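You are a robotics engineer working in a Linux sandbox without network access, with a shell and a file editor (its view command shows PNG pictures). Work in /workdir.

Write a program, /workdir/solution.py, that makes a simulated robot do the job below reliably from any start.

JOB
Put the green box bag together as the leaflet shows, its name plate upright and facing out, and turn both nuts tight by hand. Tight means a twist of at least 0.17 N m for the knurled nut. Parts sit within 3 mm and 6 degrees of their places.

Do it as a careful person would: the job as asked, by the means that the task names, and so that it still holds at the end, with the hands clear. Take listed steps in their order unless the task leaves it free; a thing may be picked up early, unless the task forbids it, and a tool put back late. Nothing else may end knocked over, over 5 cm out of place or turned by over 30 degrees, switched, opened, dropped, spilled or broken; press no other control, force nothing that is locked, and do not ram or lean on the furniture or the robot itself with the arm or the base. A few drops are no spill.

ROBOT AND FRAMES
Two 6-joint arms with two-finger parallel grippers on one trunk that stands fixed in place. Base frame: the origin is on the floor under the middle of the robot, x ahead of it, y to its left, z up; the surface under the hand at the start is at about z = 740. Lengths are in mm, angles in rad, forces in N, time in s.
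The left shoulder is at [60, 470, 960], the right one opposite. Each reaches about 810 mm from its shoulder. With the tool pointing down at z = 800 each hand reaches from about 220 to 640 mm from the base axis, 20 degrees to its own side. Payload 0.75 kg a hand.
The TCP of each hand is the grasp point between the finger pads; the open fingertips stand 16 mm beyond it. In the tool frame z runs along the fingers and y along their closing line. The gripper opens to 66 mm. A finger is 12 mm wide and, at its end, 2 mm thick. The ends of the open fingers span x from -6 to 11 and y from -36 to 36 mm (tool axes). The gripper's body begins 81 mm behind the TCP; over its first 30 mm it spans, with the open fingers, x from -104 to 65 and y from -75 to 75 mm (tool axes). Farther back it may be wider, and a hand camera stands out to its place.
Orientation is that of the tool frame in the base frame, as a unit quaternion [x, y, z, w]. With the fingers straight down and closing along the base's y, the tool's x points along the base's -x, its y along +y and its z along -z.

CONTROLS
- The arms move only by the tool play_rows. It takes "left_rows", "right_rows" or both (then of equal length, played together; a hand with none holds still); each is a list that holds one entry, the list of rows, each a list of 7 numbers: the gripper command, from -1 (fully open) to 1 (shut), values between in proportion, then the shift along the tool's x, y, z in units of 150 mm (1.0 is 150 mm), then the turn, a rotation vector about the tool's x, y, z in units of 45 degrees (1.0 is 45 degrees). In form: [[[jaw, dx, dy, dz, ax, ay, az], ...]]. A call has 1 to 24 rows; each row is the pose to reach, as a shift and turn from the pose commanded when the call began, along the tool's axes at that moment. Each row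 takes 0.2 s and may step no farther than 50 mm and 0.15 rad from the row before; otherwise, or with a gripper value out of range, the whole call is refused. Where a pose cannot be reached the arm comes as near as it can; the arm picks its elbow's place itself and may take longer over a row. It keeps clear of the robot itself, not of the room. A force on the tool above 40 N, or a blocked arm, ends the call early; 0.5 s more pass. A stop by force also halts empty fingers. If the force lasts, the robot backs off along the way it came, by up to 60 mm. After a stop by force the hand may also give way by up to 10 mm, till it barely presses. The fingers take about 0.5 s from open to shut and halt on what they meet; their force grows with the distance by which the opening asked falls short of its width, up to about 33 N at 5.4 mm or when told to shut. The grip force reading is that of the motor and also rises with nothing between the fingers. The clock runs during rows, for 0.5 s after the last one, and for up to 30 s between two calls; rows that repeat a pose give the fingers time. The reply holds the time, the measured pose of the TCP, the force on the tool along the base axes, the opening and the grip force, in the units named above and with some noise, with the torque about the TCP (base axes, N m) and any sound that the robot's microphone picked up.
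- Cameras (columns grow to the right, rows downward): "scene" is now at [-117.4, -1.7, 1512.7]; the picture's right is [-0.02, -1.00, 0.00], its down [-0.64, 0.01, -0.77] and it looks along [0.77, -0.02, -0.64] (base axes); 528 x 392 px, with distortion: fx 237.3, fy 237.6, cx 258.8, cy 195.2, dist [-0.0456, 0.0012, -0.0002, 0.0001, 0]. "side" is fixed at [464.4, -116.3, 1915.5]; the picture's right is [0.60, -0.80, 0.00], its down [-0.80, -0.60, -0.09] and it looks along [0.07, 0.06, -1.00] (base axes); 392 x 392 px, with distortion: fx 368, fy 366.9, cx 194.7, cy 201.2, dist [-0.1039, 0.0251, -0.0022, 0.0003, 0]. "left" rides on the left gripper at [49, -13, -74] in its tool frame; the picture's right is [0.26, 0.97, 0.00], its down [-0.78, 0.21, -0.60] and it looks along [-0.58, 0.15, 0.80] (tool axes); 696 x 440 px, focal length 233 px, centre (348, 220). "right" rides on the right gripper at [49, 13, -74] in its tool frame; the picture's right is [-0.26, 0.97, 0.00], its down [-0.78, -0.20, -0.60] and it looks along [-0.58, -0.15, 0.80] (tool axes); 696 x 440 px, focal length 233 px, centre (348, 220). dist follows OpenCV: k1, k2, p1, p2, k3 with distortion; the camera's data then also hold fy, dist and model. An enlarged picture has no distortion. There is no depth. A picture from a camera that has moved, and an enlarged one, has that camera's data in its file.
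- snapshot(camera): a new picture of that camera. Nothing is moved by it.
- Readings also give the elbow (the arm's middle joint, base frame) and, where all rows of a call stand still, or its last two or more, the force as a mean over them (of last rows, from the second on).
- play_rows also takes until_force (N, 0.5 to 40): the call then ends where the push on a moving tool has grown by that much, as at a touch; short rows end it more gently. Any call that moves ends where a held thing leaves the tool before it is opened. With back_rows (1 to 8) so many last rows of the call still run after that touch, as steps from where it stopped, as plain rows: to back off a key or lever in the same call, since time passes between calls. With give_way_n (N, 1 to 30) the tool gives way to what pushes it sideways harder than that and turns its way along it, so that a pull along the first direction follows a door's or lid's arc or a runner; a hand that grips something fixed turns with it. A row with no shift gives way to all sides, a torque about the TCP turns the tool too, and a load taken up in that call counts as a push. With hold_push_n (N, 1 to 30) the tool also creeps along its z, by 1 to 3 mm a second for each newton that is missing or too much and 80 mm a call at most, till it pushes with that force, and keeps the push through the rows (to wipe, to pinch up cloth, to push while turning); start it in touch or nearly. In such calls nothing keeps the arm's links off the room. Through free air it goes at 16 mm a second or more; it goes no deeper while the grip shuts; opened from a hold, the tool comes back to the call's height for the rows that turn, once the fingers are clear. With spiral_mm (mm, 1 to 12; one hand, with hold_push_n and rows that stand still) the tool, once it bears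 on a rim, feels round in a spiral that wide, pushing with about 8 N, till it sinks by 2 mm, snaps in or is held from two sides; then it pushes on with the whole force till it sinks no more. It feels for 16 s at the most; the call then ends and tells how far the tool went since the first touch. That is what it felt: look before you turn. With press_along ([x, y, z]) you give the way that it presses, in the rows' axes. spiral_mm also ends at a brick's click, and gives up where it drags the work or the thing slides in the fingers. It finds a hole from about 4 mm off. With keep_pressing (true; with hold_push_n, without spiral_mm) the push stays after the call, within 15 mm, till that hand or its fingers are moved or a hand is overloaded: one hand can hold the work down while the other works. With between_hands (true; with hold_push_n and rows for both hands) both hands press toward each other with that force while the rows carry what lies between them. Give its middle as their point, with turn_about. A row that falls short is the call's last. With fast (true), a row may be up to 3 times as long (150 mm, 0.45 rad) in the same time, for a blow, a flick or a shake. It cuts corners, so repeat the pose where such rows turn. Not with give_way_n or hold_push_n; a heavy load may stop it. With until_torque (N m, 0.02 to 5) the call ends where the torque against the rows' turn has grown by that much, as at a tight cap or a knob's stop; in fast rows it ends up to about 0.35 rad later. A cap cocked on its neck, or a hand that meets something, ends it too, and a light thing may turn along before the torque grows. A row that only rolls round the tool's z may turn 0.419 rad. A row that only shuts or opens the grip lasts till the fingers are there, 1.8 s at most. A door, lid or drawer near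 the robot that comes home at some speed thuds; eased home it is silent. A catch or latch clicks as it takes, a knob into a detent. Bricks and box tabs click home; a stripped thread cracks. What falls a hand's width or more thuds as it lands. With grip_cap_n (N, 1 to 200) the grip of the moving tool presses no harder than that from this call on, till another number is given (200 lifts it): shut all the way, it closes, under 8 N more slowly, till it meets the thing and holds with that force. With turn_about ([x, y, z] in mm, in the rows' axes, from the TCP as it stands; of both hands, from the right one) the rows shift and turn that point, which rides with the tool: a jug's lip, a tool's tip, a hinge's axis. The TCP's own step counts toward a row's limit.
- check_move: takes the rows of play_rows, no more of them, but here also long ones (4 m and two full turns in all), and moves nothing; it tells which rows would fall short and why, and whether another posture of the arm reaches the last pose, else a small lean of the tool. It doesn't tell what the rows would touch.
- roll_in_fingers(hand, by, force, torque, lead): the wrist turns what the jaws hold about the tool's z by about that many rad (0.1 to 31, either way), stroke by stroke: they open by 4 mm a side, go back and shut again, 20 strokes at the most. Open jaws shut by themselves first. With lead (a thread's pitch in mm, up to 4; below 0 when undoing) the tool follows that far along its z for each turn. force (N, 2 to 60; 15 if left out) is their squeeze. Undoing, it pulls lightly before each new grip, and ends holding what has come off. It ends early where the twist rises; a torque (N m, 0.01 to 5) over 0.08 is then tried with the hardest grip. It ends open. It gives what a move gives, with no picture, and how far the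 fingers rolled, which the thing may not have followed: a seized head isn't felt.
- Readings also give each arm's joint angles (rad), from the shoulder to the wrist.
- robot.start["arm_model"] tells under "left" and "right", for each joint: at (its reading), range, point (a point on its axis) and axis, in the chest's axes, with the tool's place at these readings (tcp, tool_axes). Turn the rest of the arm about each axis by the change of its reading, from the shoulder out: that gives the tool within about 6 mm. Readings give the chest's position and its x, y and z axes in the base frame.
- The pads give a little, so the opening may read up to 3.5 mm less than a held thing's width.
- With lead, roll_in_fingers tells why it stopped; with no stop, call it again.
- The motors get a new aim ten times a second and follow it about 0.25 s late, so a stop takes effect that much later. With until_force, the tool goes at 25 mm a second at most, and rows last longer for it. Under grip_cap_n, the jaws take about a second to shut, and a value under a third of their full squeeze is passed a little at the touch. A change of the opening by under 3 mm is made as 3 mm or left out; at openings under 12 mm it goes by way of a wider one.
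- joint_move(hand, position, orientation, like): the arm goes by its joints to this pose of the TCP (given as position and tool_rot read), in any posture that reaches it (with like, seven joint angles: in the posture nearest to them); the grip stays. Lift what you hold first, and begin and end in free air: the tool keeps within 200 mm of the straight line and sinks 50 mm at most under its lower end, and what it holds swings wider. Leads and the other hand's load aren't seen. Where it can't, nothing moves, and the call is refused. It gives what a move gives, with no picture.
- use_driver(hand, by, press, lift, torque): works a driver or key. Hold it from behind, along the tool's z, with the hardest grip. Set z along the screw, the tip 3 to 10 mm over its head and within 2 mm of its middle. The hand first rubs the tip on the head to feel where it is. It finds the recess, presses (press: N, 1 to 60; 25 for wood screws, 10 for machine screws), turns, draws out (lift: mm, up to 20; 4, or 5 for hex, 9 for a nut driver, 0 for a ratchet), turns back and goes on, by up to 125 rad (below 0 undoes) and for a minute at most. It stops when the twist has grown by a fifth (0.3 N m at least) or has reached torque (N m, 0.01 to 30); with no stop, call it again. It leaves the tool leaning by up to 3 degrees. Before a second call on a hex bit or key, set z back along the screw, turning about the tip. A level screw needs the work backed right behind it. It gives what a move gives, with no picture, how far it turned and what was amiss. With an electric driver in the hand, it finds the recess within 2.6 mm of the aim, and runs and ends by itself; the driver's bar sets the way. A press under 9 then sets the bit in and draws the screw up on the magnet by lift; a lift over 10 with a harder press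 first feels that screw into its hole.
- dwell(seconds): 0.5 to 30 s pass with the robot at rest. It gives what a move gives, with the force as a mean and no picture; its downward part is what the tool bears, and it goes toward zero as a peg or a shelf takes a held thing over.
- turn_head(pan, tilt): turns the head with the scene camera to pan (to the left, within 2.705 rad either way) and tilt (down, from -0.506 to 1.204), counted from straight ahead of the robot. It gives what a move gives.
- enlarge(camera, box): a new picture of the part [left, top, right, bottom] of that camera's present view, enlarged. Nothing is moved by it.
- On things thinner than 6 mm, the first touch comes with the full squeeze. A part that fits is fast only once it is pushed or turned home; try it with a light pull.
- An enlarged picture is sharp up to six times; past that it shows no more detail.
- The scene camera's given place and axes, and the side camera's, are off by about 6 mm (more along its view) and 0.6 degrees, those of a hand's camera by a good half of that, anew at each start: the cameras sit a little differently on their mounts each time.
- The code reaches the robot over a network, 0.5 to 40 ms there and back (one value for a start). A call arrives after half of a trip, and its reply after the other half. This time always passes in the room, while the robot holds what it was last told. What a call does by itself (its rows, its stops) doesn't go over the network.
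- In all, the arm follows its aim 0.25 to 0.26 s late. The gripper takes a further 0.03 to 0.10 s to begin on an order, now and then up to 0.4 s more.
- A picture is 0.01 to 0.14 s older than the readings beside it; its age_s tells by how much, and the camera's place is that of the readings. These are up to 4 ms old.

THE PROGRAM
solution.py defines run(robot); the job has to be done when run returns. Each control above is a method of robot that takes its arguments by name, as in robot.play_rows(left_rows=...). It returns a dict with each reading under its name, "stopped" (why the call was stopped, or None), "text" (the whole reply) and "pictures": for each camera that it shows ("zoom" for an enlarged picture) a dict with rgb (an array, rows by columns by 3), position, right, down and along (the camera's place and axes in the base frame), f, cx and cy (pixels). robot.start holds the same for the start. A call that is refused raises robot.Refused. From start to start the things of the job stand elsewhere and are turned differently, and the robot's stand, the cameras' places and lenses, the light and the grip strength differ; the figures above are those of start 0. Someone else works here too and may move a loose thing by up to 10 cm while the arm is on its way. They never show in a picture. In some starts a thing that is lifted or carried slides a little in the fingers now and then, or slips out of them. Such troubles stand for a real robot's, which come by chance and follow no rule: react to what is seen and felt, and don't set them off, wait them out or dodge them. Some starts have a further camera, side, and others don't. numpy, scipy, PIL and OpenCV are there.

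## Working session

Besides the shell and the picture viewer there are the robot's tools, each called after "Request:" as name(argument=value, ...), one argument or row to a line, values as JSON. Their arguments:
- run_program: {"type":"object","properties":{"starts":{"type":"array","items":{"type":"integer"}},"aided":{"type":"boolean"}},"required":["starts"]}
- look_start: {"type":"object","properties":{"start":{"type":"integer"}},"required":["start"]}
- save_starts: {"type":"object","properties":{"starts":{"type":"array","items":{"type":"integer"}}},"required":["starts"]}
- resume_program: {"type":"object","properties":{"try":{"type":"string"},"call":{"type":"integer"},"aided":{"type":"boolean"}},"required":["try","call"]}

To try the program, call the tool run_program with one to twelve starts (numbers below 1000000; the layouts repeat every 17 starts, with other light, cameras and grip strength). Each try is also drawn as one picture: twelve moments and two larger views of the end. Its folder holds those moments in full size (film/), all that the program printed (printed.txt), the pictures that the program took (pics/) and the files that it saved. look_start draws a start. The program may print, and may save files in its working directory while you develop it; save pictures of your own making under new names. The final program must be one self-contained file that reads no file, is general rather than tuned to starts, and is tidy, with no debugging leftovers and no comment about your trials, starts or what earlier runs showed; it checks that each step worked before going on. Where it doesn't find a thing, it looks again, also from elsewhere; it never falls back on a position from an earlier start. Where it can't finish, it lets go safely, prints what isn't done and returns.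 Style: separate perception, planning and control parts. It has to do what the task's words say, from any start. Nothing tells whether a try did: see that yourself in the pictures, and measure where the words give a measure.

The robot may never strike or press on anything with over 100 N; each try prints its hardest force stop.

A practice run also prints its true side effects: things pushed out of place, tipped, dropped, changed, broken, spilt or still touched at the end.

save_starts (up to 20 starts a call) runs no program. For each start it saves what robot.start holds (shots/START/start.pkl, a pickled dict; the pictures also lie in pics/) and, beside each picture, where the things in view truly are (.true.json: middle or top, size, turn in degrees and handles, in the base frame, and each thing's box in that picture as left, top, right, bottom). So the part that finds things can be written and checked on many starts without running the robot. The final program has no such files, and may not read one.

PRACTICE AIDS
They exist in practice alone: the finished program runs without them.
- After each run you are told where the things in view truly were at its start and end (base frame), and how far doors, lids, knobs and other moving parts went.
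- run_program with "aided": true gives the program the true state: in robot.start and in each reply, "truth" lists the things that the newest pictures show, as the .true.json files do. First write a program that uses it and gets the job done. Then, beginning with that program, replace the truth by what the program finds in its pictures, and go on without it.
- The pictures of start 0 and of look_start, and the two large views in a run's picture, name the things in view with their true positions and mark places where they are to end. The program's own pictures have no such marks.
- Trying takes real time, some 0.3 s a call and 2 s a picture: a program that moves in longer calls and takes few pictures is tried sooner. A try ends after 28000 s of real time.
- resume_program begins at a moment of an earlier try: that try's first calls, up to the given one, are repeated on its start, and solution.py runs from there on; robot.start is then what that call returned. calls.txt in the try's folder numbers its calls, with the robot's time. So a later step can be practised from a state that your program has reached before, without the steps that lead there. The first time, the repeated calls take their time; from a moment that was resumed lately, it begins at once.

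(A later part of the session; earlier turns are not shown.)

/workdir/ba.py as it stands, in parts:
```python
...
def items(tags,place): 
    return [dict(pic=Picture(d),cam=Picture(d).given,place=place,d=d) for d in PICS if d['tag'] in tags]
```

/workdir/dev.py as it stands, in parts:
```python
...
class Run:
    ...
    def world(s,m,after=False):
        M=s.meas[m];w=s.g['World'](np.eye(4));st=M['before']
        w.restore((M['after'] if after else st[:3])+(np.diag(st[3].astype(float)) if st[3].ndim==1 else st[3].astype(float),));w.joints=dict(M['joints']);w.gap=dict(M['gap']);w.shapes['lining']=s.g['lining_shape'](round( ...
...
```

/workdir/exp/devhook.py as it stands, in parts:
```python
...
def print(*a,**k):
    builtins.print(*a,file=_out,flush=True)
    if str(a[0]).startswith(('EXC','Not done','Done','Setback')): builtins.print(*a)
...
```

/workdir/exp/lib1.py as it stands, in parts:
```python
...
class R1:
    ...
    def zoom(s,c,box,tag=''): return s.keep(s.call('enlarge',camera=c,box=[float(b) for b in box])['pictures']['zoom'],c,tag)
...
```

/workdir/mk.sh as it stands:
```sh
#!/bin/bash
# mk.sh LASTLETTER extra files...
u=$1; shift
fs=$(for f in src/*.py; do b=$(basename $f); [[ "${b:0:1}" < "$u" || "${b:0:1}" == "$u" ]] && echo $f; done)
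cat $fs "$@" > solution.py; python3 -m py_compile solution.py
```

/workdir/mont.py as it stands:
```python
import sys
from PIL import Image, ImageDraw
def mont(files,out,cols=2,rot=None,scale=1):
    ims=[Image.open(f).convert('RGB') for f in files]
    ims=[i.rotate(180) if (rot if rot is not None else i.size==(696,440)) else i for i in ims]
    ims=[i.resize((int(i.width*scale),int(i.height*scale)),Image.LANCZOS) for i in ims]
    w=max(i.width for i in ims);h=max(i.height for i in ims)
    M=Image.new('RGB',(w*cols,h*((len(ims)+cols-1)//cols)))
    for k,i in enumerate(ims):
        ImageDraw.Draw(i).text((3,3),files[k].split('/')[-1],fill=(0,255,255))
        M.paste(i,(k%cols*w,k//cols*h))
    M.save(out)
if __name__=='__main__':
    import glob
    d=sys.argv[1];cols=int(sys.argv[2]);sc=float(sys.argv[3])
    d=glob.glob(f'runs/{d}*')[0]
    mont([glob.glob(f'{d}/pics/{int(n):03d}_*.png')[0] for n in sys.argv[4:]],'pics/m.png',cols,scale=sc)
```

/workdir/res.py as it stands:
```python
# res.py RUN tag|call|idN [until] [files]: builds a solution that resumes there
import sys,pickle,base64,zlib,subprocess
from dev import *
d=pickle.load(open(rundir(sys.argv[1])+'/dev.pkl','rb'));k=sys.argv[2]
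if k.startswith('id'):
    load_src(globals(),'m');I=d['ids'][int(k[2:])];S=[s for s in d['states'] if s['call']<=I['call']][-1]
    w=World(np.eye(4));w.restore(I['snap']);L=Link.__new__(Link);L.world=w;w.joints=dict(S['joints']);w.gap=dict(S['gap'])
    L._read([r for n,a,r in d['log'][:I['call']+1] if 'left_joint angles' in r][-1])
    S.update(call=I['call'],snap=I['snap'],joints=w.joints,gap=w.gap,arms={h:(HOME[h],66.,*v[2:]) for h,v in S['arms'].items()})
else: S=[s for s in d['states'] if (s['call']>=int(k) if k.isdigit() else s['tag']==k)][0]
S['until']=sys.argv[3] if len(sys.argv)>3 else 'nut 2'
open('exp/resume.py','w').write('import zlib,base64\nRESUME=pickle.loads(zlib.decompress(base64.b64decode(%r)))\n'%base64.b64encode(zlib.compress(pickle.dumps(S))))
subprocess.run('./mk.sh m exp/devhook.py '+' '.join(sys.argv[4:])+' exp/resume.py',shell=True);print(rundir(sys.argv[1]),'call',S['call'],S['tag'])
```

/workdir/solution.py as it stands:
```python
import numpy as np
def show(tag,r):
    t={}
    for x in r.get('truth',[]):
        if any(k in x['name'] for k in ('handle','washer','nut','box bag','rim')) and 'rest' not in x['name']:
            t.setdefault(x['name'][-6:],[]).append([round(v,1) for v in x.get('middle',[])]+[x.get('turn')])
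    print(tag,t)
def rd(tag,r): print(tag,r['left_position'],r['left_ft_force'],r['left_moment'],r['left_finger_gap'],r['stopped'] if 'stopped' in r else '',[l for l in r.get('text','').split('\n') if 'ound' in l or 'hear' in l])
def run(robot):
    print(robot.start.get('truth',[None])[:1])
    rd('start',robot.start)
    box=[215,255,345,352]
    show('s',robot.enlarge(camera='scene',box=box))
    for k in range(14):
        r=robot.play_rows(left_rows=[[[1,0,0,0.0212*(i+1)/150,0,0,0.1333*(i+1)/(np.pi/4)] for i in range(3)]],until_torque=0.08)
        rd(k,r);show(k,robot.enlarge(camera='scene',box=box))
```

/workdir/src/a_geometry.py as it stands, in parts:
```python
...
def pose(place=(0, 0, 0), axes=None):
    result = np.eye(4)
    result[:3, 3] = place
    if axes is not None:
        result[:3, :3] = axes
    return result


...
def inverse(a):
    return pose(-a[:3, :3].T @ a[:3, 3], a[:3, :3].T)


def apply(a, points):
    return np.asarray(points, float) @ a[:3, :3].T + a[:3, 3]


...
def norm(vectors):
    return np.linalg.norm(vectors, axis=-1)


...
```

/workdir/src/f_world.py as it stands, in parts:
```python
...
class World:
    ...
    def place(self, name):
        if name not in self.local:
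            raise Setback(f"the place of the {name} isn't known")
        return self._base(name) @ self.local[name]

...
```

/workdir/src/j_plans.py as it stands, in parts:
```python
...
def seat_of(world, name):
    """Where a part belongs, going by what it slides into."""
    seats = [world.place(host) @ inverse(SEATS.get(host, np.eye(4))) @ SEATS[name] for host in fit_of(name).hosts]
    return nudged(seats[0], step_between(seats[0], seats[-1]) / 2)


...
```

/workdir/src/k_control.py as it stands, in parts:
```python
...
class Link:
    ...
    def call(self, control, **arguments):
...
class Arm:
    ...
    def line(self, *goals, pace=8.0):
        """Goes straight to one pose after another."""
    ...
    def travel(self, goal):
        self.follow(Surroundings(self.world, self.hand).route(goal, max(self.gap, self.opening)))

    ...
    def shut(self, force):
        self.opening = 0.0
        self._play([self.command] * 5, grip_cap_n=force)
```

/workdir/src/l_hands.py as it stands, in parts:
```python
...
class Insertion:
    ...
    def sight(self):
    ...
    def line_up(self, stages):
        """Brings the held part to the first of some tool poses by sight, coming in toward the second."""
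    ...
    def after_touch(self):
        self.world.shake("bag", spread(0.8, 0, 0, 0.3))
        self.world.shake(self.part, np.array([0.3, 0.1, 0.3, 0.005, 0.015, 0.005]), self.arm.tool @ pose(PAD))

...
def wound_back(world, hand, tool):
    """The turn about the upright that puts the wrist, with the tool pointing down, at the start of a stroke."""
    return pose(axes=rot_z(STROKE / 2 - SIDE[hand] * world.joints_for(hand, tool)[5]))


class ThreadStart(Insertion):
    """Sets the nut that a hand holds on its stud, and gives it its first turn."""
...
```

```bash
cd /workdir && cp old/solution_final_a.py solution.py; head -c 1500 runs/042_start201/printed.txt; ls runs/042_start201/pics | grep png | tr '\n' ' '; python3 - <<'E'
from mont import mont
import glob
f=sorted(glob.glob('runs/042_start201/pics/*zoom.png'))
mont(f[:4]+f[-2:],'pics/m.png',3,rot=False,scale=0.9)
E
```

```text
[{'name': 'bag lining', 'centre': [256.0, 0.0, 797.0], 'size': [159.0, 61.0, 96.0], 'yaw': -89.0, 'tilt': 0, 'foot_top_z': [749.0, 844.0]}]
start [252.5, 95.2, 894.6] [-0.7, 4.0, 7.1] [0.09, 0.14, -0.01] 23.5 None []
s {'ag rim': [[None]], 'handle': [[None]], 'washer': [[None], [None]], 'ed nut': [[None], [None]], 'ox bag': [[None]]}
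0 [253.0, 95.1, 894.6] [0.0, 3.7, 7.9] [-0.09, 0.0, 0.03] 23.5 None []
0 {'ag rim': [[None]], 'handle': [[None]], 'washer': [[None], [None]], 'ed nut': [[None], [None]], 'ox bag': [[None]]}
1 [253.4, 94.9, 894.6] [0.6, 2.0, 6.8] [-0.07, -0.02, 0.02] 23.5 None []
1 {'ag rim': [[None]], 'handle': [[None]], 'washer': [[None], [None]], 'ed nut': [[None], [None]], 'ox bag': [[None]]}
2 [253.8, 94.4, 894.5] [0.6, 0.8, 7.9] [0.06, -0.02, 0.01] 23.5 None []
2 {'ag rim': [[None]], 'handle': [[None]], 'washer': [[None], [None]], 'ed nut': [[None], [None]], 'ox bag': [[None]]}
3 [253.9, 94.1, 894.7] [1.0, -0.4, 4.4] [-0.04, -0.02, 0.01] 23.5 None []
3 {'ag rim': [[None]], 'handle': [[None]], 'washer': [[None], [None]], 'ed nut': [[None], [None]], 'ox bag': [[None]]}
4 [253.6, 93.8, 894.6] [1.1, -1.7, 4.0] [-0.04, 0.0, 0.02] 23.5 None []
4 {'ag rim': [[None]], 'handle': [[None]], 'washer': [[None], [None]], 'ed nut': [[None], [None]], 'ox bag': [[None]]}
5 [253.7, 93.3, 894.3] [0.5, 0.0, 4.8] [-0.07, 0.01, 0.01] 23.5 None []
5 {'ag rim': [[None]], 'handle': [[None]], 'washer': [[None], [None]], 'ed nut': [[None], [None]], 'ox bag': [[None]]}
6 [253.3, 93.0, 695_zoom.png 697_zoom.png 699_zoom.png 701_zoom.png 703_zoom.png 705_zoom.png 707_zoom.png 709_zoom.png 711_zoom.png 713_zoom.png 715_zoom.png 717_zoom.png 719_zoom.png 721_zoom.png 723_zoom.png 
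```

View /workdir/pics/m.png

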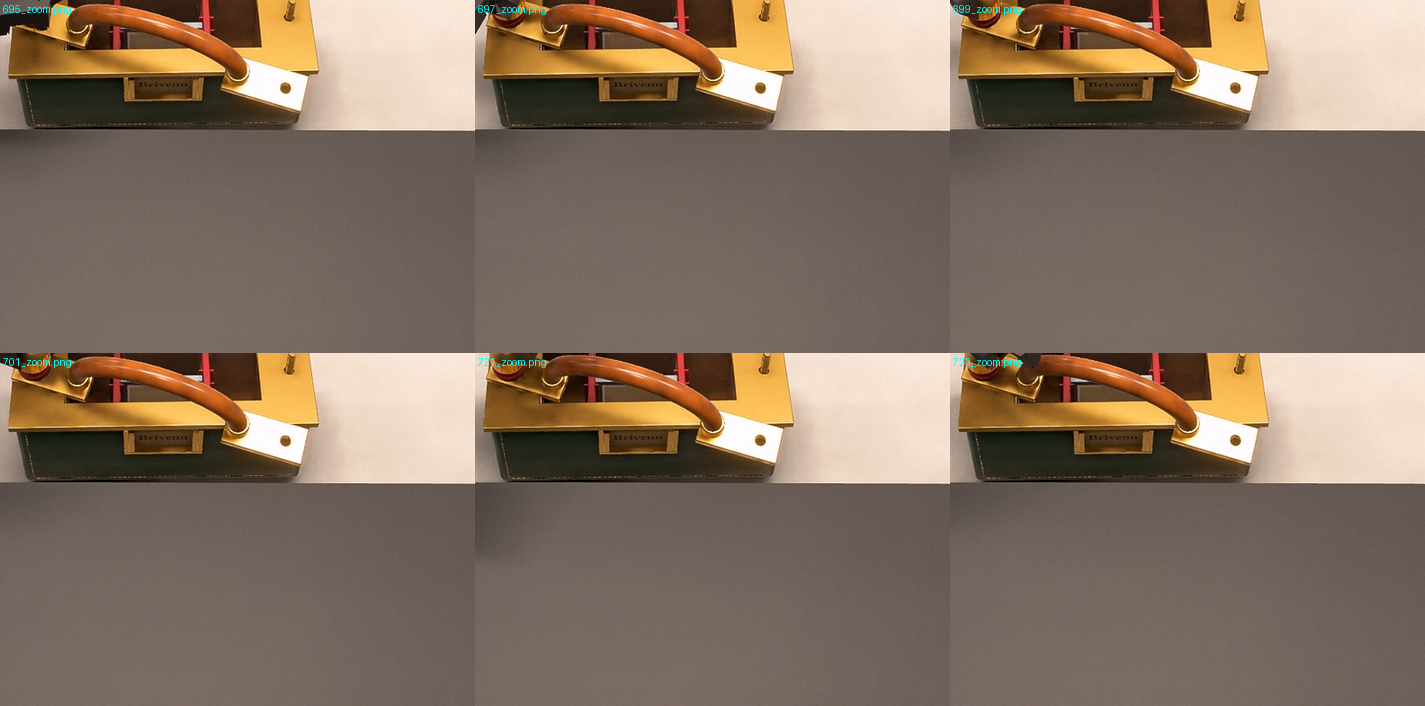

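```bash
cd /workdir && cat > solution.py <<'E'
import numpy as np
def show(tag,r):
    t=[]
    for x in r.get('truth',[]):
        if any(k in x['name'] for k in ('handle','washer','nut','box bag','rim')) and 'rest' not in x['name'] and x['centre'][0]<330:
            t.append(f"{x['name'].split()[-1][:3]} {' '.join(f'{v:.0f}' for v in x['centre'])} y{x['yaw']:.0f} t{x['tilt']}")
    print(tag,'|'.join(t))
def rd(tag,r): print(tag,r['left_position'],r['left_ft_force'],r['left_moment'],r['left_finger_gap'],r.get('stopped'),[l for l in r.get('text','').split('\n') if 'ound' in l or 'hear' in l])
def run(robot):
    rd('start',robot.start)
    box=[215,240,335,329]
    show('s',robot.enlarge(camera='scene',box=box))
    for k in range(10):
        r=robot.play_rows(left_rows=[[[1,0,0,0.9/150,0,0,0]]])
        rd(k,r);show(k,robot.enlarge(camera='scene',box=box))
E
```

```text
(no output)
```

Request:
resume_program(
  try="041_start201",
  call=634,
  aided=true,
)

```text
start 201: the program ran to its end; ended at 1172 s after 21 calls; force stops 0; side effects: bag nut is still touched; picture: runs/043_start201/film.png
truly, at the start (base frame, mm): bag lining middle [671.0, 134.0, 788.0], turned -54.0 degrees; divider middle [620.0, 475.0, 791.0], turned -101.0 degrees; divider middle [607.0, 408.0, 791.0], turned -101.0 degrees; mirror panel middle [593.0, 337.0, 790.0], turned -101.0 degrees; name plate middle [580.0, 271.0, 762.0], turned -101.0 degrees; bag rim middle [665.0, -121.0, 757.0], turned -71.0 degrees; bag handle middle [493.0, -237.0, 776.0], turned 59.0 degrees; leather washer middle [427.0, -32.0, 744.0], turned 15.0 degrees; leather washer middle [327.0, -136.0, 744.0], turned -129.0 degrees; knurled nut middle [365.0, 130.0, 751.0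], turned 74.0 degrees; knurled nut middle [434.0, 414.0, 751.0], turned -30.0 degrees; box bag middle [516.0, 50.0, 807.0], turned -90.0 degrees
truly, at the end (base frame, mm): bag lining middle [255.0, 0.0, 797.0], turned -90.0 degrees; divider middle [255.0, 33.0, 798.0], turned 0.0 degrees; divider middle [255.0, -35.0, 798.0], turned 0.0 degrees; mirror panel middle [255.0, -1.0, 797.0], turned -90.0 degrees; name plate middle [216.0, 0.0, 826.0], turned -90.0 degrees; bag rim middle [254.0, 0.0, 848.0], turned 90.0 degrees; bag handle middle [255.0, -1.0, 887.0], turned 90.0 degrees; leather washer middle [255.0, 95.0, 861.0], turned 13.0 degrees; leather washer middle [255.0, -95.0, 861.0], turned -100.0 degrees; knurled nut middle [365.0, 130.0, 751.0], turned 74.0 degrees; knurled nut middle [255.0, 95.0, 882.0], turned 158.0 degrees; box bag middle [251.0, 0.0, 807.0], turned -90.0 degrees
start [252.4, 95.0, 899.6] [0.1, 0.3, 0.5] [0.08, -0.02, 0.0] 23.5 None []
s rim 256 0 848 y90 t0|han 257 0 887 y91 t0|was 255 94 861 y14 t0|was 258 -95 861 y-124 t0|nut 254 95 887 y157 t1|bag 253 0 807 y-89 t0
0 [252.0, 94.9, 899.4] [0.1, -0.4, 0.7] [0.06, 0.0, -0.01] 23.5 None []
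0 rim 256 0 848 y90 t0|han 257 0 887 y91 t0|was 255 94 861 y14 t0|was 258 -95 861 y-124 t0|nut 254 95 887 y157 t1|bag 253 0 807 y-89 t0
1 [251.7, 94.7, 898.0] [0.3, 0.2, 0.8] [0.08, -0.01, -0.02] 23.5 None []
1 rim 256 0 848 y90 t0|han 257 0 887 y91 t0|was 255 94 861 y14 t0|was 258 -95 861 y-124 t0|nut 254 95 886 y157 t1|bag 253 0 807 y-89 t0
2 [251.7, 93.8, 897.0] [-0.1, 0.6, 1.1] [0.11, 0.0, -0.02] 23.5 None []
2 rim 256 0 848 y90 t0|han 257 0 887 y91 t0|was 255 94 861 y14 t0|was 258 -95 861 y-124 t0|nut 254 94 885 y157 t1|bag 253 0 807 y-89 t0
3 [251.9, 93.7, 896.8] [1.4, 1.2, 3.1] [0.08, 0.03, -0.01] 23.5 None []
3 rim 256 0 848 y90 t0|han 257 0 887 y91 t0|was 255 94 861 y14 t0|was 258 -95 861 y-124 t0|nut 254 94 885 y157 t1|bag 253 0 807 y-89 t0
4 [252.1, 94.3, 894.7] [0.8, -0.1, 2.1] [0.07, 0.16, -0.03] 23.5 None []
4 rim 254 0 848 y90 t0|han 254 -1 887 y90 t0|was 254 95 861 y13 t0|was 254 -95 861 y-100 t0|nut 254 95 882 y157 t0|bag 251 0 807 y-90 t0
5 [252.6, 94.2, 894.6] [1.6, 0.3, 4.3] [0.04, 0.17, -0.03] 23.5 None []
5 rim 254 0 848 y90 t0|han 254 -1 887 y90 t0|was 255 95 861 y13 t0|was 255 -95 861 y-100 t0|nut 255 95 882 y158 t0|bag 251 0 807 y-90 t0
6 [252.8, 94.0, 894.7] [0.7, 1.5, 11.3] [0.12, 0.13, -0.04] 23.5 None []
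6 rim 254 0 848 y90 t0|han 255 -1 887 y90 t0|was 255 95 861 y13 t0|was 255 -95 861 y-100 t0|nut 255 95 882 y158 t0|bag 251 0 807 y-90 t0
7 [252.8, 93.9, 894.6] [0.4, 1.5, 12.0] [0.11, 0.08, -0.05] 23.5 None []
7 rim 254 0 848 y90 t0|han 255 -1 887 y90 t0|was 255 95 861 y13 t0|was 255 -95 861 y-100 t0|nut 255 95 882 y158 t0|bag 251 0 807 y-90 t0
8 [252.8, 94.0, 894.6] [0.7, 0.7, 11.4] [0.1, 0.1, -0.06] 23.5 None []
8 rim 254 0 848 y90 t0|han 255 -1 887 y90 t0|was 255 95 861 y13 t0|was 255 -95 861 y-100 t0|nut 255 95 882 y158 t0|bag 251 0 807 y-90 t0
9 [252.8, 94.0, 894.6] [0.6, 0.0, 12.0] [0.06, 0.07, -0.01] 23.5 None []
9 rim 254 0 848 y90 t0|han 255 -1 887 y90 t0|was 255 95 861 y13 t0|was 255 -95 861 y-100 t0|nut 255 95 882 y158 t0|bag 251 0 807 y-90 t0
```

```bash
cd /workdir; cat runs/043_start201/printed.txt; sed -n 25,75p src/c_parts.py; sed -n 205,250p src/c_parts.py
```

```text
start [252.4, 95.0, 899.6] [0.1, 0.3, 0.5] [0.08, -0.02, 0.0] 23.5 None []
s rim 256 0 848 y90 t0|han 257 0 887 y91 t0|was 255 94 861 y14 t0|was 258 -95 861 y-124 t0|nut 254 95 887 y157 t1|bag 253 0 807 y-89 t0
0 [252.0, 94.9, 899.4] [0.1, -0.4, 0.7] [0.06, 0.0, -0.01] 23.5 None []
0 rim 256 0 848 y90 t0|han 257 0 887 y91 t0|was 255 94 861 y14 t0|was 258 -95 861 y-124 t0|nut 254 95 887 y157 t1|bag 253 0 807 y-89 t0
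1 [251.7, 94.7, 898.0] [0.3, 0.2, 0.8] [0.08, -0.01, -0.02] 23.5 None []
1 rim 256 0 848 y90 t0|han 257 0 887 y91 t0|was 255 94 861 y14 t0|was 258 -95 861 y-124 t0|nut 254 95 886 y157 t1|bag 253 0 807 y-89 t0
2 [251.7, 93.8, 897.0] [-0.1, 0.6, 1.1] [0.11, 0.0, -0.02] 23.5 None []
2 rim 256 0 848 y90 t0|han 257 0 887 y91 t0|was 255 94 861 y14 t0|was 258 -95 861 y-124 t0|nut 254 94 885 y157 t1|bag 253 0 807 y-89 t0
3 [251.9, 93.7, 896.8] [1.4, 1.2, 3.1] [0.08, 0.03, -0.01] 23.5 None []
3 rim 256 0 848 y90 t0|han 257 0 887 y91 t0|was 255 94 861 y14 t0|was 258 -95 861 y-124 t0|nut 254 94 885 y157 t1|bag 253 0 807 y-89 t0
4 [252.1, 94.3, 894.7] [0.8, -0.1, 2.1] [0.07, 0.16, -0.03] 23.5 None []
4 rim 254 0 848 y90 t0|han 254 -1 887 y90 t0|was 254 95 861 y13 t0|was 254 -95 861 y-100 t0|nut 254 95 882 y157 t0|bag 251 0 807 y-90 t0
5 [252.6, 94.2, 894.6] [1.6, 0.3, 4.3] [0.04, 0.17, -0.03] 23.5 None []
5 rim 254 0 848 y90 t0|han 254 -1 887 y90 t0|was 255 95 861 y13 t0|was 255 -95 861 y-100 t0|nut 255 95 882 y158 t0|bag 251 0 807 y-90 t0
6 [252.8, 94.0, 894.7] [0.7, 1.5, 11.3] [0.12, 0.13, -0.04] 23.5 None []
6 rim 254 0 848 y90 t0|han 255 -1 887 y90 t0|was 255 95 861 y13 t0|was 255 -95 861 y-100 t0|nut 255 95 882 y158 t0|bag 251 0 807 y-90 t0
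7 [252.8, 93.9, 894.6] [0.4, 1.5, 12.0] [0.11, 0.08, -0.05] 23.5 None []
7 rim 254 0 848 y90 t0|han 255 -1 887 y90 t0|was 255 95 861 y13 t0|was 255 -95 861 y-100 t0|nut 255 95 882 y158 t0|bag 251 0 807 y-90 t0
8 [252.8, 94.0, 894.6] [0.7, 0.7, 11.4] [0.1, 0.1, -0.06] 23.5 None []
8 rim 254 0 848 y90 t0|han 255 -1 887 y90 t0|was 255 95 861 y13 t0|was 255 -95 861 y-100 t0|nut 255 95 882 y158 t0|bag 251 0 807 y-90 t0
9 [252.8, 94.0, 894.6] [0.6, 0.0, 12.0] [0.06, 0.07, -0.01] 23.5 None []
9 rim 254 0 848 y90 t0|han 255 -1 887 y90 t0|was 255 95 861 y13 t0|was 255 -95 861 y-100 t0|nut 255 95 882 y158 t0|bag 251 0 807 y-90 t0
    return [(material, p) for p in pieces + [box((-cavity_x, cavity_x), (-cavity_y, cavity_y), (0, floor))]]


def stud_holes(z, radius):
    return [("hole", "brass", circle(s * STUD_X, 0, z, radius, 24), UP) for s in BOTH]


def bag_shape():
    pieces = walls("green", rounded_box((-110, 110), (-36, 36), (0, BAG_TOP), 4.9), 79.9, 31, 9)
    pieces.append(("brass", box((-29, 29), (-44, -36), (66.9, 70.4))))
    for s in BOTH:
        pieces += [("brass", lathe(s * STUD_X, 0, [(2.95, BAG_TOP), (2.95, STUD_TOP - 1), (2, STUD_TOP)], 24)),
                   ("brass", box((s * 25.6, s * 29), (-44, -36), (70.4, 102.7))),
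                   ("brass", box((s * 21.6, s * 25.6), (-44, -41.3), (70.4, 99.8)))]
    return Shape(pieces, trust=lambda p: p[:, 2] > 12)


# Too little light gets this deep into the bag to show any edges.
SHADE = Shape([("black", box((-79, 79), (-30, 30), (10, 82)))], grain=50)


@lru_cache(None)
def lining_shape(width=61):
    """A grip across the lining squashes it to a smaller width."""
    pieces = walls("tan", box((-79.5, 79.5), (-30.5, 30.5), (0, 96)), 76.5, 27.5, 3)
    pieces += [("tan", rib(x + k * 2.9, x + k * 6, (s * 24.5, s * 27.5), 3, 94.6, 1.15, 4.7))
               for x in (33.85, -33.85) for k in BOTH for s in BOTH]
    return Shape([(material, points * [1, width / 61, 1]) for material, points in pieces],
                 trust=lambda p: (p[:, 2] > 70) | (np.abs(p[:, 0]) > 79) | (np.abs(p[:, 1]) > width / 2 - 0.5))


def divider_shape():
    return Shape([("red", box((-27.1, 27.1), (-2.4, 2.4), (0, 90)))]
                 + [("red", rib(k * 3, k * 6.2, (s * 2.4, s * 5.6), 0, 90, 1.1, 4.3)) for k in BOTH for s in BOTH])


GLASS = np.array([26.2, 39.3])


def mirror_shape():
    glass = np.array([(x * GLASS[0], -2.45, 44 + z * GLASS[1]) for x, z in ((-1, -1), (1, -1), (1, 1), (-1, 1))])
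    return Shape([("steel", box((-30.9, 30.9), (-2.45, 2.45), (0, 88)))],
                 [("glass", "steel", mirrored(glass, s, s), (0, -s, 0)) for s in BOTH])


# The name on the plate's front, in cells 0.5 mm wide and 1 mm high.
LETTERING = np.array([[" .+#".index(cell) for cell in row] for row in (
    "                                                                            ",
    "   ....   ..              .+.                                               ",
    "  .+##+  .+#+.            .++.                                              ",
    "   +##+  .###.    ..  ....+++.  ...         .....    ..   ..     ..   ...   ",

# What the two stands carry at first, and where.
STOCK = {"holder": {name: shift(x, 0, 6) for name, x in HOLDER_SLOTS.items()}, "rest": {"rim": shift(z=14)}}

# Where each part sits in the bag, in the leaflet's order.
SEATS = {
    "lining": shift(z=9),
    "divider 1": pose((-33.85, 0, 12), rot_z(90 * DEG)), "divider 2": pose((33.85, 0, 12), rot_z(90 * DEG)),
    "mirror": shift(z=12), "plate": shift(0, -38.6, 70.4), "rim": shift(z=105), "handle": shift(z=111),
    "washer 1": shift(-STUD_X, 0, 117), "washer 2": shift(STUD_X, 0, 117),
    "nut 1": shift(-STUD_X, 0, 125), "nut 2": shift(STUD_X, 0, 125),
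}
THINGS = ("bag", *STOCK, *SEATS)
NUTS = ("nut 1", "nut 2")
THREAD_PITCH = 1.0


class Fit:
    """How a part goes in. entry: how far above its seat it begins to engage. hosts: what it slides into.
    snug: along which of its x and y it has next to no play. bias: where to aim beside the seat, along y.
    last: the way that it slides by itself, because the fingers don't fit into the bag beside it.
    top: where to press if it sticks."""

    def __init__(self, entry, top, hosts=("bag",), snug=(0, 0), bias=0.0, last=0.0):
        self.entry, self.top, self.hosts = entry, top, hosts
        self.snug, self.bias, self.last = np.array([*snug, 0]), bias, last


FITS = {
    "lining": Fit(96, (0, 29, 96), snug=(1, 1), last=19),
    "divider": Fit(93, (0, 0, 90), ("lining",), (1, 0)),
    "mirror": Fit(90, (0, 0, 88), ("divider 1", "divider 2"), (1, 0)),
    "plate": Fit(32.3, (0, 0, 32), snug=(1, 0), bias=0.8, last=15),
    "rim": Fit(29, (0, 31, 6)), "handle": Fit(23, (0, 0, 73)), "washer": Fit(17, (0, 9, 8)), "nut": Fit(9, (0, 0, 23)),
}


def fit_of(name):
    return FITS[name.split()[0]]


def kind_of(name):
    return KINDS[name.split()[0]]
```

```bash
cd /workdir && cat > exp/jolt.py <<'E'
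import numpy as np
BOX=[215,240,335,329]
def state(robot):
    r=robot.enlarge(camera='scene',box=BOX);d={}
    for x in r.get('truth',[]):
        n=x['name'].split()[-1];c=x['centre']
        if n in('handle','washer','nut','bag') and c[0]<330: d[n+('' if n in('handle','bag','nut') else 'L' if c[1]>0 else 'R')]=np.array([*c,x['yaw'],x['tilt']])
    return d
def txt(a,b):
    f=lambda k:' '.join(f'{v:.0f}' for v in b[k]-a[k]) if k in a and k in b else '?'
    return f"nut {f('nut')} | bag {f('bag')} | han {f('handle')} | wR {f('washerR')} | wL {f('washerL')}"
def go(robot,shift=(0,0,0),turn=(0,0,0),n=3,hold=0,**k):
    rows=[[1,*(np.array(shift)*min(i+1,n)/n/150),*(np.array(turn)*min(i+1,n)/n/45)] for i in range(n+hold)]
    return robot.play_rows(left_rows=[[[float(v) for v in r] for r in rows]],**k)
def run(robot):
    for cap,turn,off,n in TRIALS:
        go(robot,(0,0,-3),n=2,hold=3,grip_cap_n=cap)
        go(robot,(*off,0),(*turn,0),turn_about=[0,0,22])
        r0=go(robot,(0,0,3));a=state(robot)
        r=go(robot,(0,0,8),n=n);b=state(robot)
        r2=go(robot,(0,0,-8),n=6);c=state(robot)
        print(cap,turn,off,n,'off',(a['nut']-a['washerL'])[:3],'t',a['nut'][4],'F',r['left_ft_force'],'gap',r['left_finger_gap'],'\n    dn',txt(a,b),'\n    up',txt(b,c),r2['left_ft_force'],r2['stopped'] or '')
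        go(robot,(-off[0],-off[1],0),(-turn[0],-turn[1],0),turn_about=[0,0,22])
E
cp exp/jolt.py solution.py; echo "TRIALS=[(200,(0,0),(0,0),7),(200,(0,0),(0,0),7),(200,(2,0),(0,0),7),(200,(-2,0),(0,0),7),(200,(0,2),(0,0),7),(200,(0,-2),(0,0),7)]" >> solution.py
```

```text
(no output)
```

Request:
resume_program(
  try="041_start201",
  call=634,
  aided=true,
)

```text
start 201: the program ran to its end; ended at 1216 s after 54 calls; force stops 0; side effects: bag nut is still touched; picture: runs/044_start201/film.png
truly, at the start (base frame, mm): bag lining middle [671.0, 134.0, 788.0], turned -54.0 degrees; divider middle [620.0, 475.0, 791.0], turned -101.0 degrees; divider middle [607.0, 408.0, 791.0], turned -101.0 degrees; mirror panel middle [593.0, 337.0, 790.0], turned -101.0 degrees; name plate middle [580.0, 271.0, 762.0], turned -101.0 degrees; bag rim middle [665.0, -121.0, 757.0], turned -71.0 degrees; bag handle middle [493.0, -237.0, 776.0], turned 59.0 degrees; leather washer middle [427.0, -32.0, 744.0], turned 15.0 degrees; leather washer middle [327.0, -136.0, 744.0], turned -129.0 degrees; knurled nut middle [365.0, 130.0, 751.0], turned 74.0 degrees; knurled nut middle [434.0, 414.0, 751.0], turned -30.0 degrees; box bag middle [516.0, 50.0, 807.0], turned -90.0 degrees
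truly, at the end (base frame, mm): bag lining middle [256.0, 1.0, 797.0], turned -88.0 degrees; divider middle [256.0, 36.0, 798.0], turned 2.0 degrees; divider middle [257.0, -33.0, 798.0], turned 2.0 degrees; mirror panel middle [256.0, 1.0, 797.0], turned -89.0 degrees; name plate middle [218.0, 0.0, 826.0], turned -88.0 degrees; bag rim middle [257.0, 1.0, 848.0], turned 92.0 degrees; bag handle middle [257.0, 1.0, 887.0], turned 92.0 degrees; leather washer middle [253.0, 96.0, 861.0], turned 13.0 degrees; leather washer middle [260.0, -94.0, 861.0], turned -125.0 degrees; knurled nut middle [365.0, 130.0, 751.0], turned 74.0 degrees; knurled nut middle [253.0, 96.0, 883.0], turned 165.0 degrees; box bag middle [252.0, 1.0, 807.0], turned -88.0 degrees
200 (0, 0) (0, 0) 7 off [-1.  2. 25.] t 1.0 F [0.2, 3.0, 11.0] gap 23.5 
    dn nut 1 -1 -4 2 -1 | bag -1 0 0 -1 0 | han -1 0 0 -1 0 | wR -2 0 0 -1 0 | wL 0 1 0 -2 0 
    up nut 0 0 0 0 0 | bag -1 0 0 1 0 | han -1 1 0 1 0 | wR 0 0 0 0 0 | wL -1 0 0 0 0 [0.2, -1.9, -1.4] 
200 (0, 0) (0, 0) 7 off [ 0.  0. 22.] t 0.0 F [-1.6, 4.1, 13.8] gap 23.5 
    dn nut 0 -1 -1 1 0 | bag 0 -1 0 0 0 | han 0 0 0 0 0 | wR 0 0 0 0 0 | wL 0 0 0 0 0 
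    up nut 0 1 1 0 0 | bag 0 0 0 0 0 | han 0 0 0 0 0 | wR 0 0 0 0 0 | wL 0 0 0 0 0 [-0.7, 0.9, -0.8] 
200 (2, 0) (0, 0) 7 off [ 0. -1. 22.] t 2.0 F [0.0, 1.6, 13.1] gap 23.5 
    dn nut 1 0 0 0 -1 | bag 0 -1 0 0 0 | han 0 0 0 0 0 | wR 0 0 0 0 0 | wL 0 -1 0 0 0 
    up nut -1 0 0 0 0 | bag 0 0 0 0 0 | han 0 0 0 0 0 | wR 0 0 0 0 0 | wL 0 0 0 0 0 [0.6, -1.0, 0.5] 
200 (-2, 0) (0, 0) 7 off [ 0.  1. 24.] t 3.0 F [-2.5, 5.0, 9.0] gap 23.5 
    dn nut 1 -2 -2 0 -3 | bag 1 -1 0 0 0 | han 1 -1 0 0 0 | wR 2 -1 0 0 0 | wL 1 -2 0 1 0 
    up nut -1 0 0 0 0 | bag 0 0 0 0 0 | han -1 0 0 0 0 | wR -1 0 0 0 0 | wL -1 1 0 0 0 [-1.1, 2.0, -0.5] 
200 (0, 2) (0, 0) 7 off [ 0.  0. 22.] t 2.0 F [-2.0, 3.8, 13.2] gap 23.1 
    dn nut 0 -1 -1 0 -1 | bag 0 -1 0 0 0 | han 1 0 0 -1 0 | wR 0 0 0 0 0 | wL 0 -1 0 0 0 
    up nut 0 1 1 0 0 | bag 0 0 0 0 0 | han 0 0 0 0 0 | wR 0 0 0 0 0 | wL 0 0 0 0 0 [-0.7, -1.6, -1.9] 
200 (0, -2) (0, 0) 7 off [ 2.  1. 25.] t 2.0 F [-1.4, 3.1, 9.3] gap 23.1 
    dn nut 0 -1 -4 3 -1 | bag 2 0 0 0 0 | han 3 0 0 0 0 | wR 2 -1 0 -1 0 | wL 2 0 0 0 0 
    up nut 0 0 1 0 0 | bag 0 0 0 0 0 | han 0 0 0 0 0 | wR 0 0 0 0 0 | wL 0 0 0 0 0 [-1.1, 0.7, -1.6]
```

```bash
cd /workdir && cat > exp/jolt2.py <<'E'
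from scipy.spatial.transform import Rotation
def run(robot):
    rng=np.random.default_rng(SEED);r=go(robot,(0,0,8),n=7);home=np.array(r['left_position']);a=state(robot);out={}
    for k in range(N):
        cap,n=CASES[k%len(CASES)]
        R=Rotation.from_quat(r['left_tool_rot']).as_matrix()
        r=go(robot,(0,0,-17),n=4,hold=4 if k else 6,grip_cap_n=cap)
        off=np.r_[rng.uniform(-1.3,1.3,2),0];down=0
        for j in range(3):
            e=home+off+[0,0,(8.5,7,5.5)[j]]-r['left_position'];e[2]=min(e[2],0)
            r=go(robot,R.T@e,n=2)
        p=np.array(r['left_position'])-home
        r=go(robot,(0,0,p[2]+3),n=n);b=state(robot)
        if 'washerR' not in b or abs(b['handle'][3]-b['bag'][3])%180>8 and abs(b['handle'][3]-b['bag'][3])%180<172: print('FLUNG',k,cap,n,p);break
        on=b['nut'][2]-b['washerL'][2]<23.5
        spin=(b['washerR'][3]-a['washerR'][3]-b['bag'][3]+a['bag'][3]+180)%360-180
        out.setdefault((cap,n),[]).append(f"{np.hypot(*p[:2]):.1f}{'' if on else 'X'}:{spin:.0f}/{np.linalg.norm((b['bag']-a['bag'])[:2]):.0f}/F{r['left_ft_force'][2]:.0f}")
        if on: home=np.array(r['left_position'])
        a=b
    for c,v in out.items(): print(c,' '.join(v))
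E
cat exp/jolt.py exp/jolt2.py > solution.py; echo "SEED=1;N=60;CASES=[(200,7),(200,16)]" >> solution.py
```

```text
(no output)
```

Request:
resume_program(
  try="041_start201",
  call=634,
  aided=true,
)

```text
start 201: the program ran to its end; ended at 1630 s after 362 calls; force stops 0; side effects: bag nut is still touched; picture: runs/045_start201/film.png
truly, at the start (base frame, mm): bag lining middle [671.0, 134.0, 788.0], turned -54.0 degrees; divider middle [620.0, 475.0, 791.0], turned -101.0 degrees; divider middle [607.0, 408.0, 791.0], turned -101.0 degrees; mirror panel middle [593.0, 337.0, 790.0], turned -101.0 degrees; name plate middle [580.0, 271.0, 762.0], turned -101.0 degrees; bag rim middle [665.0, -121.0, 757.0], turned -71.0 degrees; bag handle middle [493.0, -237.0, 776.0], turned 59.0 degrees; leather washer middle [427.0, -32.0, 744.0], turned 15.0 degrees; leather washer middle [327.0, -136.0, 744.0], turned -129.0 degrees; knurled nut middle [365.0, 130.0, 751.0], turned 74.0 degrees; knurled nut middle [434.0, 414.0, 751.0], turned -30.0 degrees; box bag middle [516.0, 50.0, 807.0], turned -90.0 degrees
truly, at the end (base frame, mm): bag lining middle [262.0, -22.0, 797.0], turned -92.0 degrees; divider middle [263.0, 13.0, 798.0], turned -2.0 degrees; divider middle [262.0, -55.0, 798.0], turned -2.0 degrees; mirror panel middle [263.0, -21.0, 797.0], turned -91.0 degrees; name plate middle [223.0, -19.0, 826.0], turned -92.0 degrees; bag rim middle [262.0, -20.0, 848.0], turned 88.0 degrees; bag handle middle [261.0, -22.0, 887.0], turned 88.0 degrees; leather washer middle [264.0, 74.0, 861.0], turned 15.0 degrees; leather washer middle [259.0, -116.0, 861.0], turned -128.0 degrees; knurled nut middle [365.0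, 130.0, 751.0], turned 74.0 degrees; knurled nut middle [292.0, 45.0, 880.0], turned 163.0 degrees; box bag middle [258.0, -21.0, 807.0], turned -92.0 degrees; rim rest middle [665.0, -121.0, 747.0], turned -71.0 degrees
(200, 7) 1.1X:0/4/F1 1.6X:0/0/F7 2.3X:0/0/F1 0.9X:0/0/F8 3.0:0/0/F5 0.7:0/0/F1 1.7X:0/0/F1 1.5X:0/0/F0 0.9:0/2/F2 2.0X:0/0/F1 0.7:0/1/F-1 0.9X:0/0/F1 1.1:0/0/F0 1.2X:0/0/F4 1.9X:0/0/F15 2.7X:0/2/F14 5.4:0/3/F2 1.1X:0/0/F12 1.3:0/1/F2 1.0X:0/0/F-0 1.9:0/0/F1 2.1X:0/1/F13 1.4X:0/1/F0 3.0:0/0/F4 1.1X:0/0/F3 2.2:0/2/F4 1.2:1/1/F2 3.9:1/0/F3 1.3:0/0/F1 0.8:0/0/F1
(200, 16) 0.4X:0/0/F1 2.8X:0/0/F7 1.6X:0/0/F0 2.6:0/0/F8 1.7:0/0/F5 1.0X:0/0/F-0 1.7:0/0/F4 3.2:0/0/F2 0.6X:0/0/F-0 4.0X:0/2/F18 0.8:0/0/F1 0.7X:0/0/F2 2.8:0/0/F2 2.8:0/1/F2 1.4:0/0/F1 1.1X:0/0/F1 0.9:0/0/F3 0.7X:0/0/F3 2.7X:0/4/F2 2.7X:0/0/F1 3.7:0/0/F2 3.1X:0/3/F14 1.7:0/0/F1 2.4:0/1/F4 2.4:0/2/F2 2.0:-1/2/F2 3.5:0/1/F3 3.3:-1/0/F2 0.6:0/0/F1 2.4:0/0/F1
```

```bash
cd /workdir && cat > exp/jolt3.py <<'E'


def truth_(link):
    r=link.call('enlarge',camera='scene',box=[205,235,335,331.5]);d={}
    for x in r.get('truth',[]):
        n=x['name'].split()[-1];c=x['centre']
        if n in('handle','washer','nut','bag','rim') and c[0]<320 and c[2]>800: d[n+('' if n!='washer' else 'L' if c[1]>0 else 'R')]=np.array([*c,x['yaw'],x['tilt']])
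    return d
def lab(self):
    link=self.hand.link;rng=np.random.default_rng(SEED);out={}
    self.turned=self.turned@wound_back(self.world,self.hand.name,self.tool(0))
    self.arm.travel(self.tool(self.fit.entry+20));self.sight();a=truth_(link);capnow=200
    try:
      for k in range(N):
        cap,pace,rad,tilt=CASES[k%len(CASES)];t=rng.uniform(0,2*np.pi);off=rad*np.array([np.cos(t),np.sin(t),0]);u=rng.uniform(0,2*np.pi)
        if cap!=capnow: self.arm.shut(cap);capnow=cap
        def tool(h):
            c=pose(apply(seat_of(self.world,self.part),(0,0,h)))
            return pose(off)@c@pose(axes=turn(tilt*DEG*np.array([np.cos(u),np.sin(u),0])))@inverse(c)@self.tool(h)
        self.line_up(lambda:[tool(self.fit.entry+3),tool(0)])
        m=apply(inverse(seat_of(self.world,self.part))@self.world.place(self.part),(0,0,0))
        self.arm.line(tool(self.fit.entry-4),pace=pace);F=link.last['left_ft_force'];b=truth_(link)
        if 'washerR' not in b or 8<abs(b['handle'][3]-b['bag'][3])%180<172: builtins.print('FLUNG',k,cap,pace,rad,tilt,m);break
        spin=(b['washerR'][3]-a['washerR'][3]-b['bag'][3]+a['bag'][3]+180)%360-180
        h=b['nut'][2]-b['washerL'][2] if 'nut' in b and 'washerL' in b else np.nan
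        out.setdefault((cap,pace,rad,tilt),[]).append(f"{np.hypot(*m[:2]):.1f}h{h:.0f}s{spin:.0f}F{F[2]:.0f}")
        self.after_touch();self.arm.line(self.tool(self.fit.entry+15));a=truth_(link)
        if abs(a['washerR'][3]-b['washerR'][3])>3: out[cap,pace,rad,tilt][-1]+='!up'
        self.sight()
    finally:
      for c,v in out.items(): builtins.print(c,' '.join(v))
    raise RuntimeError('end')
ThreadStart.run=lab
E
echo "SEED=1;N=64;CASES=[(200,1.5,0,0),(200,1.5,1.2,0),(200,1.5,1.8,0),(200,1.5,0.8,2.5)]" > exp/p.py; python3 res.py 040_start103 "nut 1" "nut 1" exp/jolt3.py exp/p.py
```

```text
/workdir/runs/040_start103 call 524 nut 1
```

Request:
resume_program(
  try="040_start103",
  call=524,
  aided=true,
)

```text
start 103: the program ran to its end; ended at 1878 s after 596 calls; force stops 0; side effects: bag nut is still touched; picture: runs/046_start103/film.png
truly, at the start (base frame, mm): bag lining middle [583.0, 114.0, 788.0], turned -83.0 degrees; divider middle [475.0, 372.0, 791.0], turned -100.0 degrees; divider middle [462.0, 305.0, 791.0], turned -100.0 degrees; mirror panel middle [449.0, 234.0, 790.0], turned -100.0 degrees; name plate middle [437.0, 167.0, 762.0], turned -100.0 degrees; bag rim middle [448.0, -338.0, 757.0], turned -90.0 degrees; bag handle middle [596.0, -385.0, 776.0], turned -54.0 degrees; leather washer middle [280.0, -220.0, 744.0], turned -94.0 degrees; leather washer middle [655.0, -176.0, 744.0], turned -83.0 degrees; knurled nut middle [329.0, 106.0, 751.0], turned -43.0 degrees; knurled nut middle [254.0, 134.0, 751.0], turned 4.0 degrees; box bag middle [466.0, -50.0, 807.0], turned -90.0 degrees; panel holder middle [456.0, 272.0, 752.0], turned -100.0 degrees; rim rest middle [448.0, -338.0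, 747.0], turned -90.0 degrees
truly, at the end (base frame, mm): bag lining middle [226.0, 97.0, 797.0], turned -87.0 degrees; divider middle [224.0, 132.0, 798.0], turned 3.0 degrees; divider middle [227.0, 64.0, 798.0], turned 3.0 degrees; mirror panel middle [225.0, 98.0, 797.0], turned -87.0 degrees; name plate middle [187.0, 95.0, 826.0], turned -87.0 degrees; bag rim middle [226.0, 96.0, 848.0], turned -87.0 degrees; bag handle middle [226.0, 97.0, 887.0], turned -87.0 degrees; leather washer middle [230.0, 1.0, 861.0], turned -59.0 degrees; leather washer middle [221.0, 191.0, 861.0], turned -95.0 degrees; knurled nut middle [220.0, 192.0, 903.0], turned 171.0 degrees; knurled nut middle [332.0, -251.0, 751.0], turned 19.0 degrees; box bag middle [222.0, 97.0, 807.0], turned -87.0 degrees; panel holder middle [451.0, 273.0, 752.0], turned -100.0 degrees
(200, 1.5, 0, 0) 0.3h21s0F12 0.7h21s0F10 0.4h21s-2F10 0.5h21s0F7 0.3h21s0F12 0.3h21s-2F13
(200, 1.5, 1.2, 0) 1.3h21s0F11 1.1h21s0F11 1.1h21s0F10 0.8h21s1F12 1.2h21s1F9 1.2h21s0F14
(200, 1.5, 1.8, 0) 1.9h21s0F10 2.1h24s0F14 2.3h21s1F9 1.8h24s0F13 2.2h21s-1F8 2.2h23s0F8
(200, 1.5, 0.8, 2.5) 1.5h21s-1F8 1.1h21s0F7 0.8h21s1F6 0.7h21s1F12 0.7h21s0F10 1.1h21s4F11
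Setback: the nut 1 and the bag are not both in sight
(200, 1.5, 0, 0) 0.7h21s2F9
Setback: the nut 1 and the bag are not both in sight
(200, 1.5, 0, 0) 0.1h21s0F12
Setback: 'washerR'
Setback: the nut 1 and the bag are not both in sight
Setback: the nut 1 and the bag are not both in sight
Setback: the nut 1 and the bag are not both in sight
Setback: the nut 1 and the bag are not both in sight
Not done: nut 1
```

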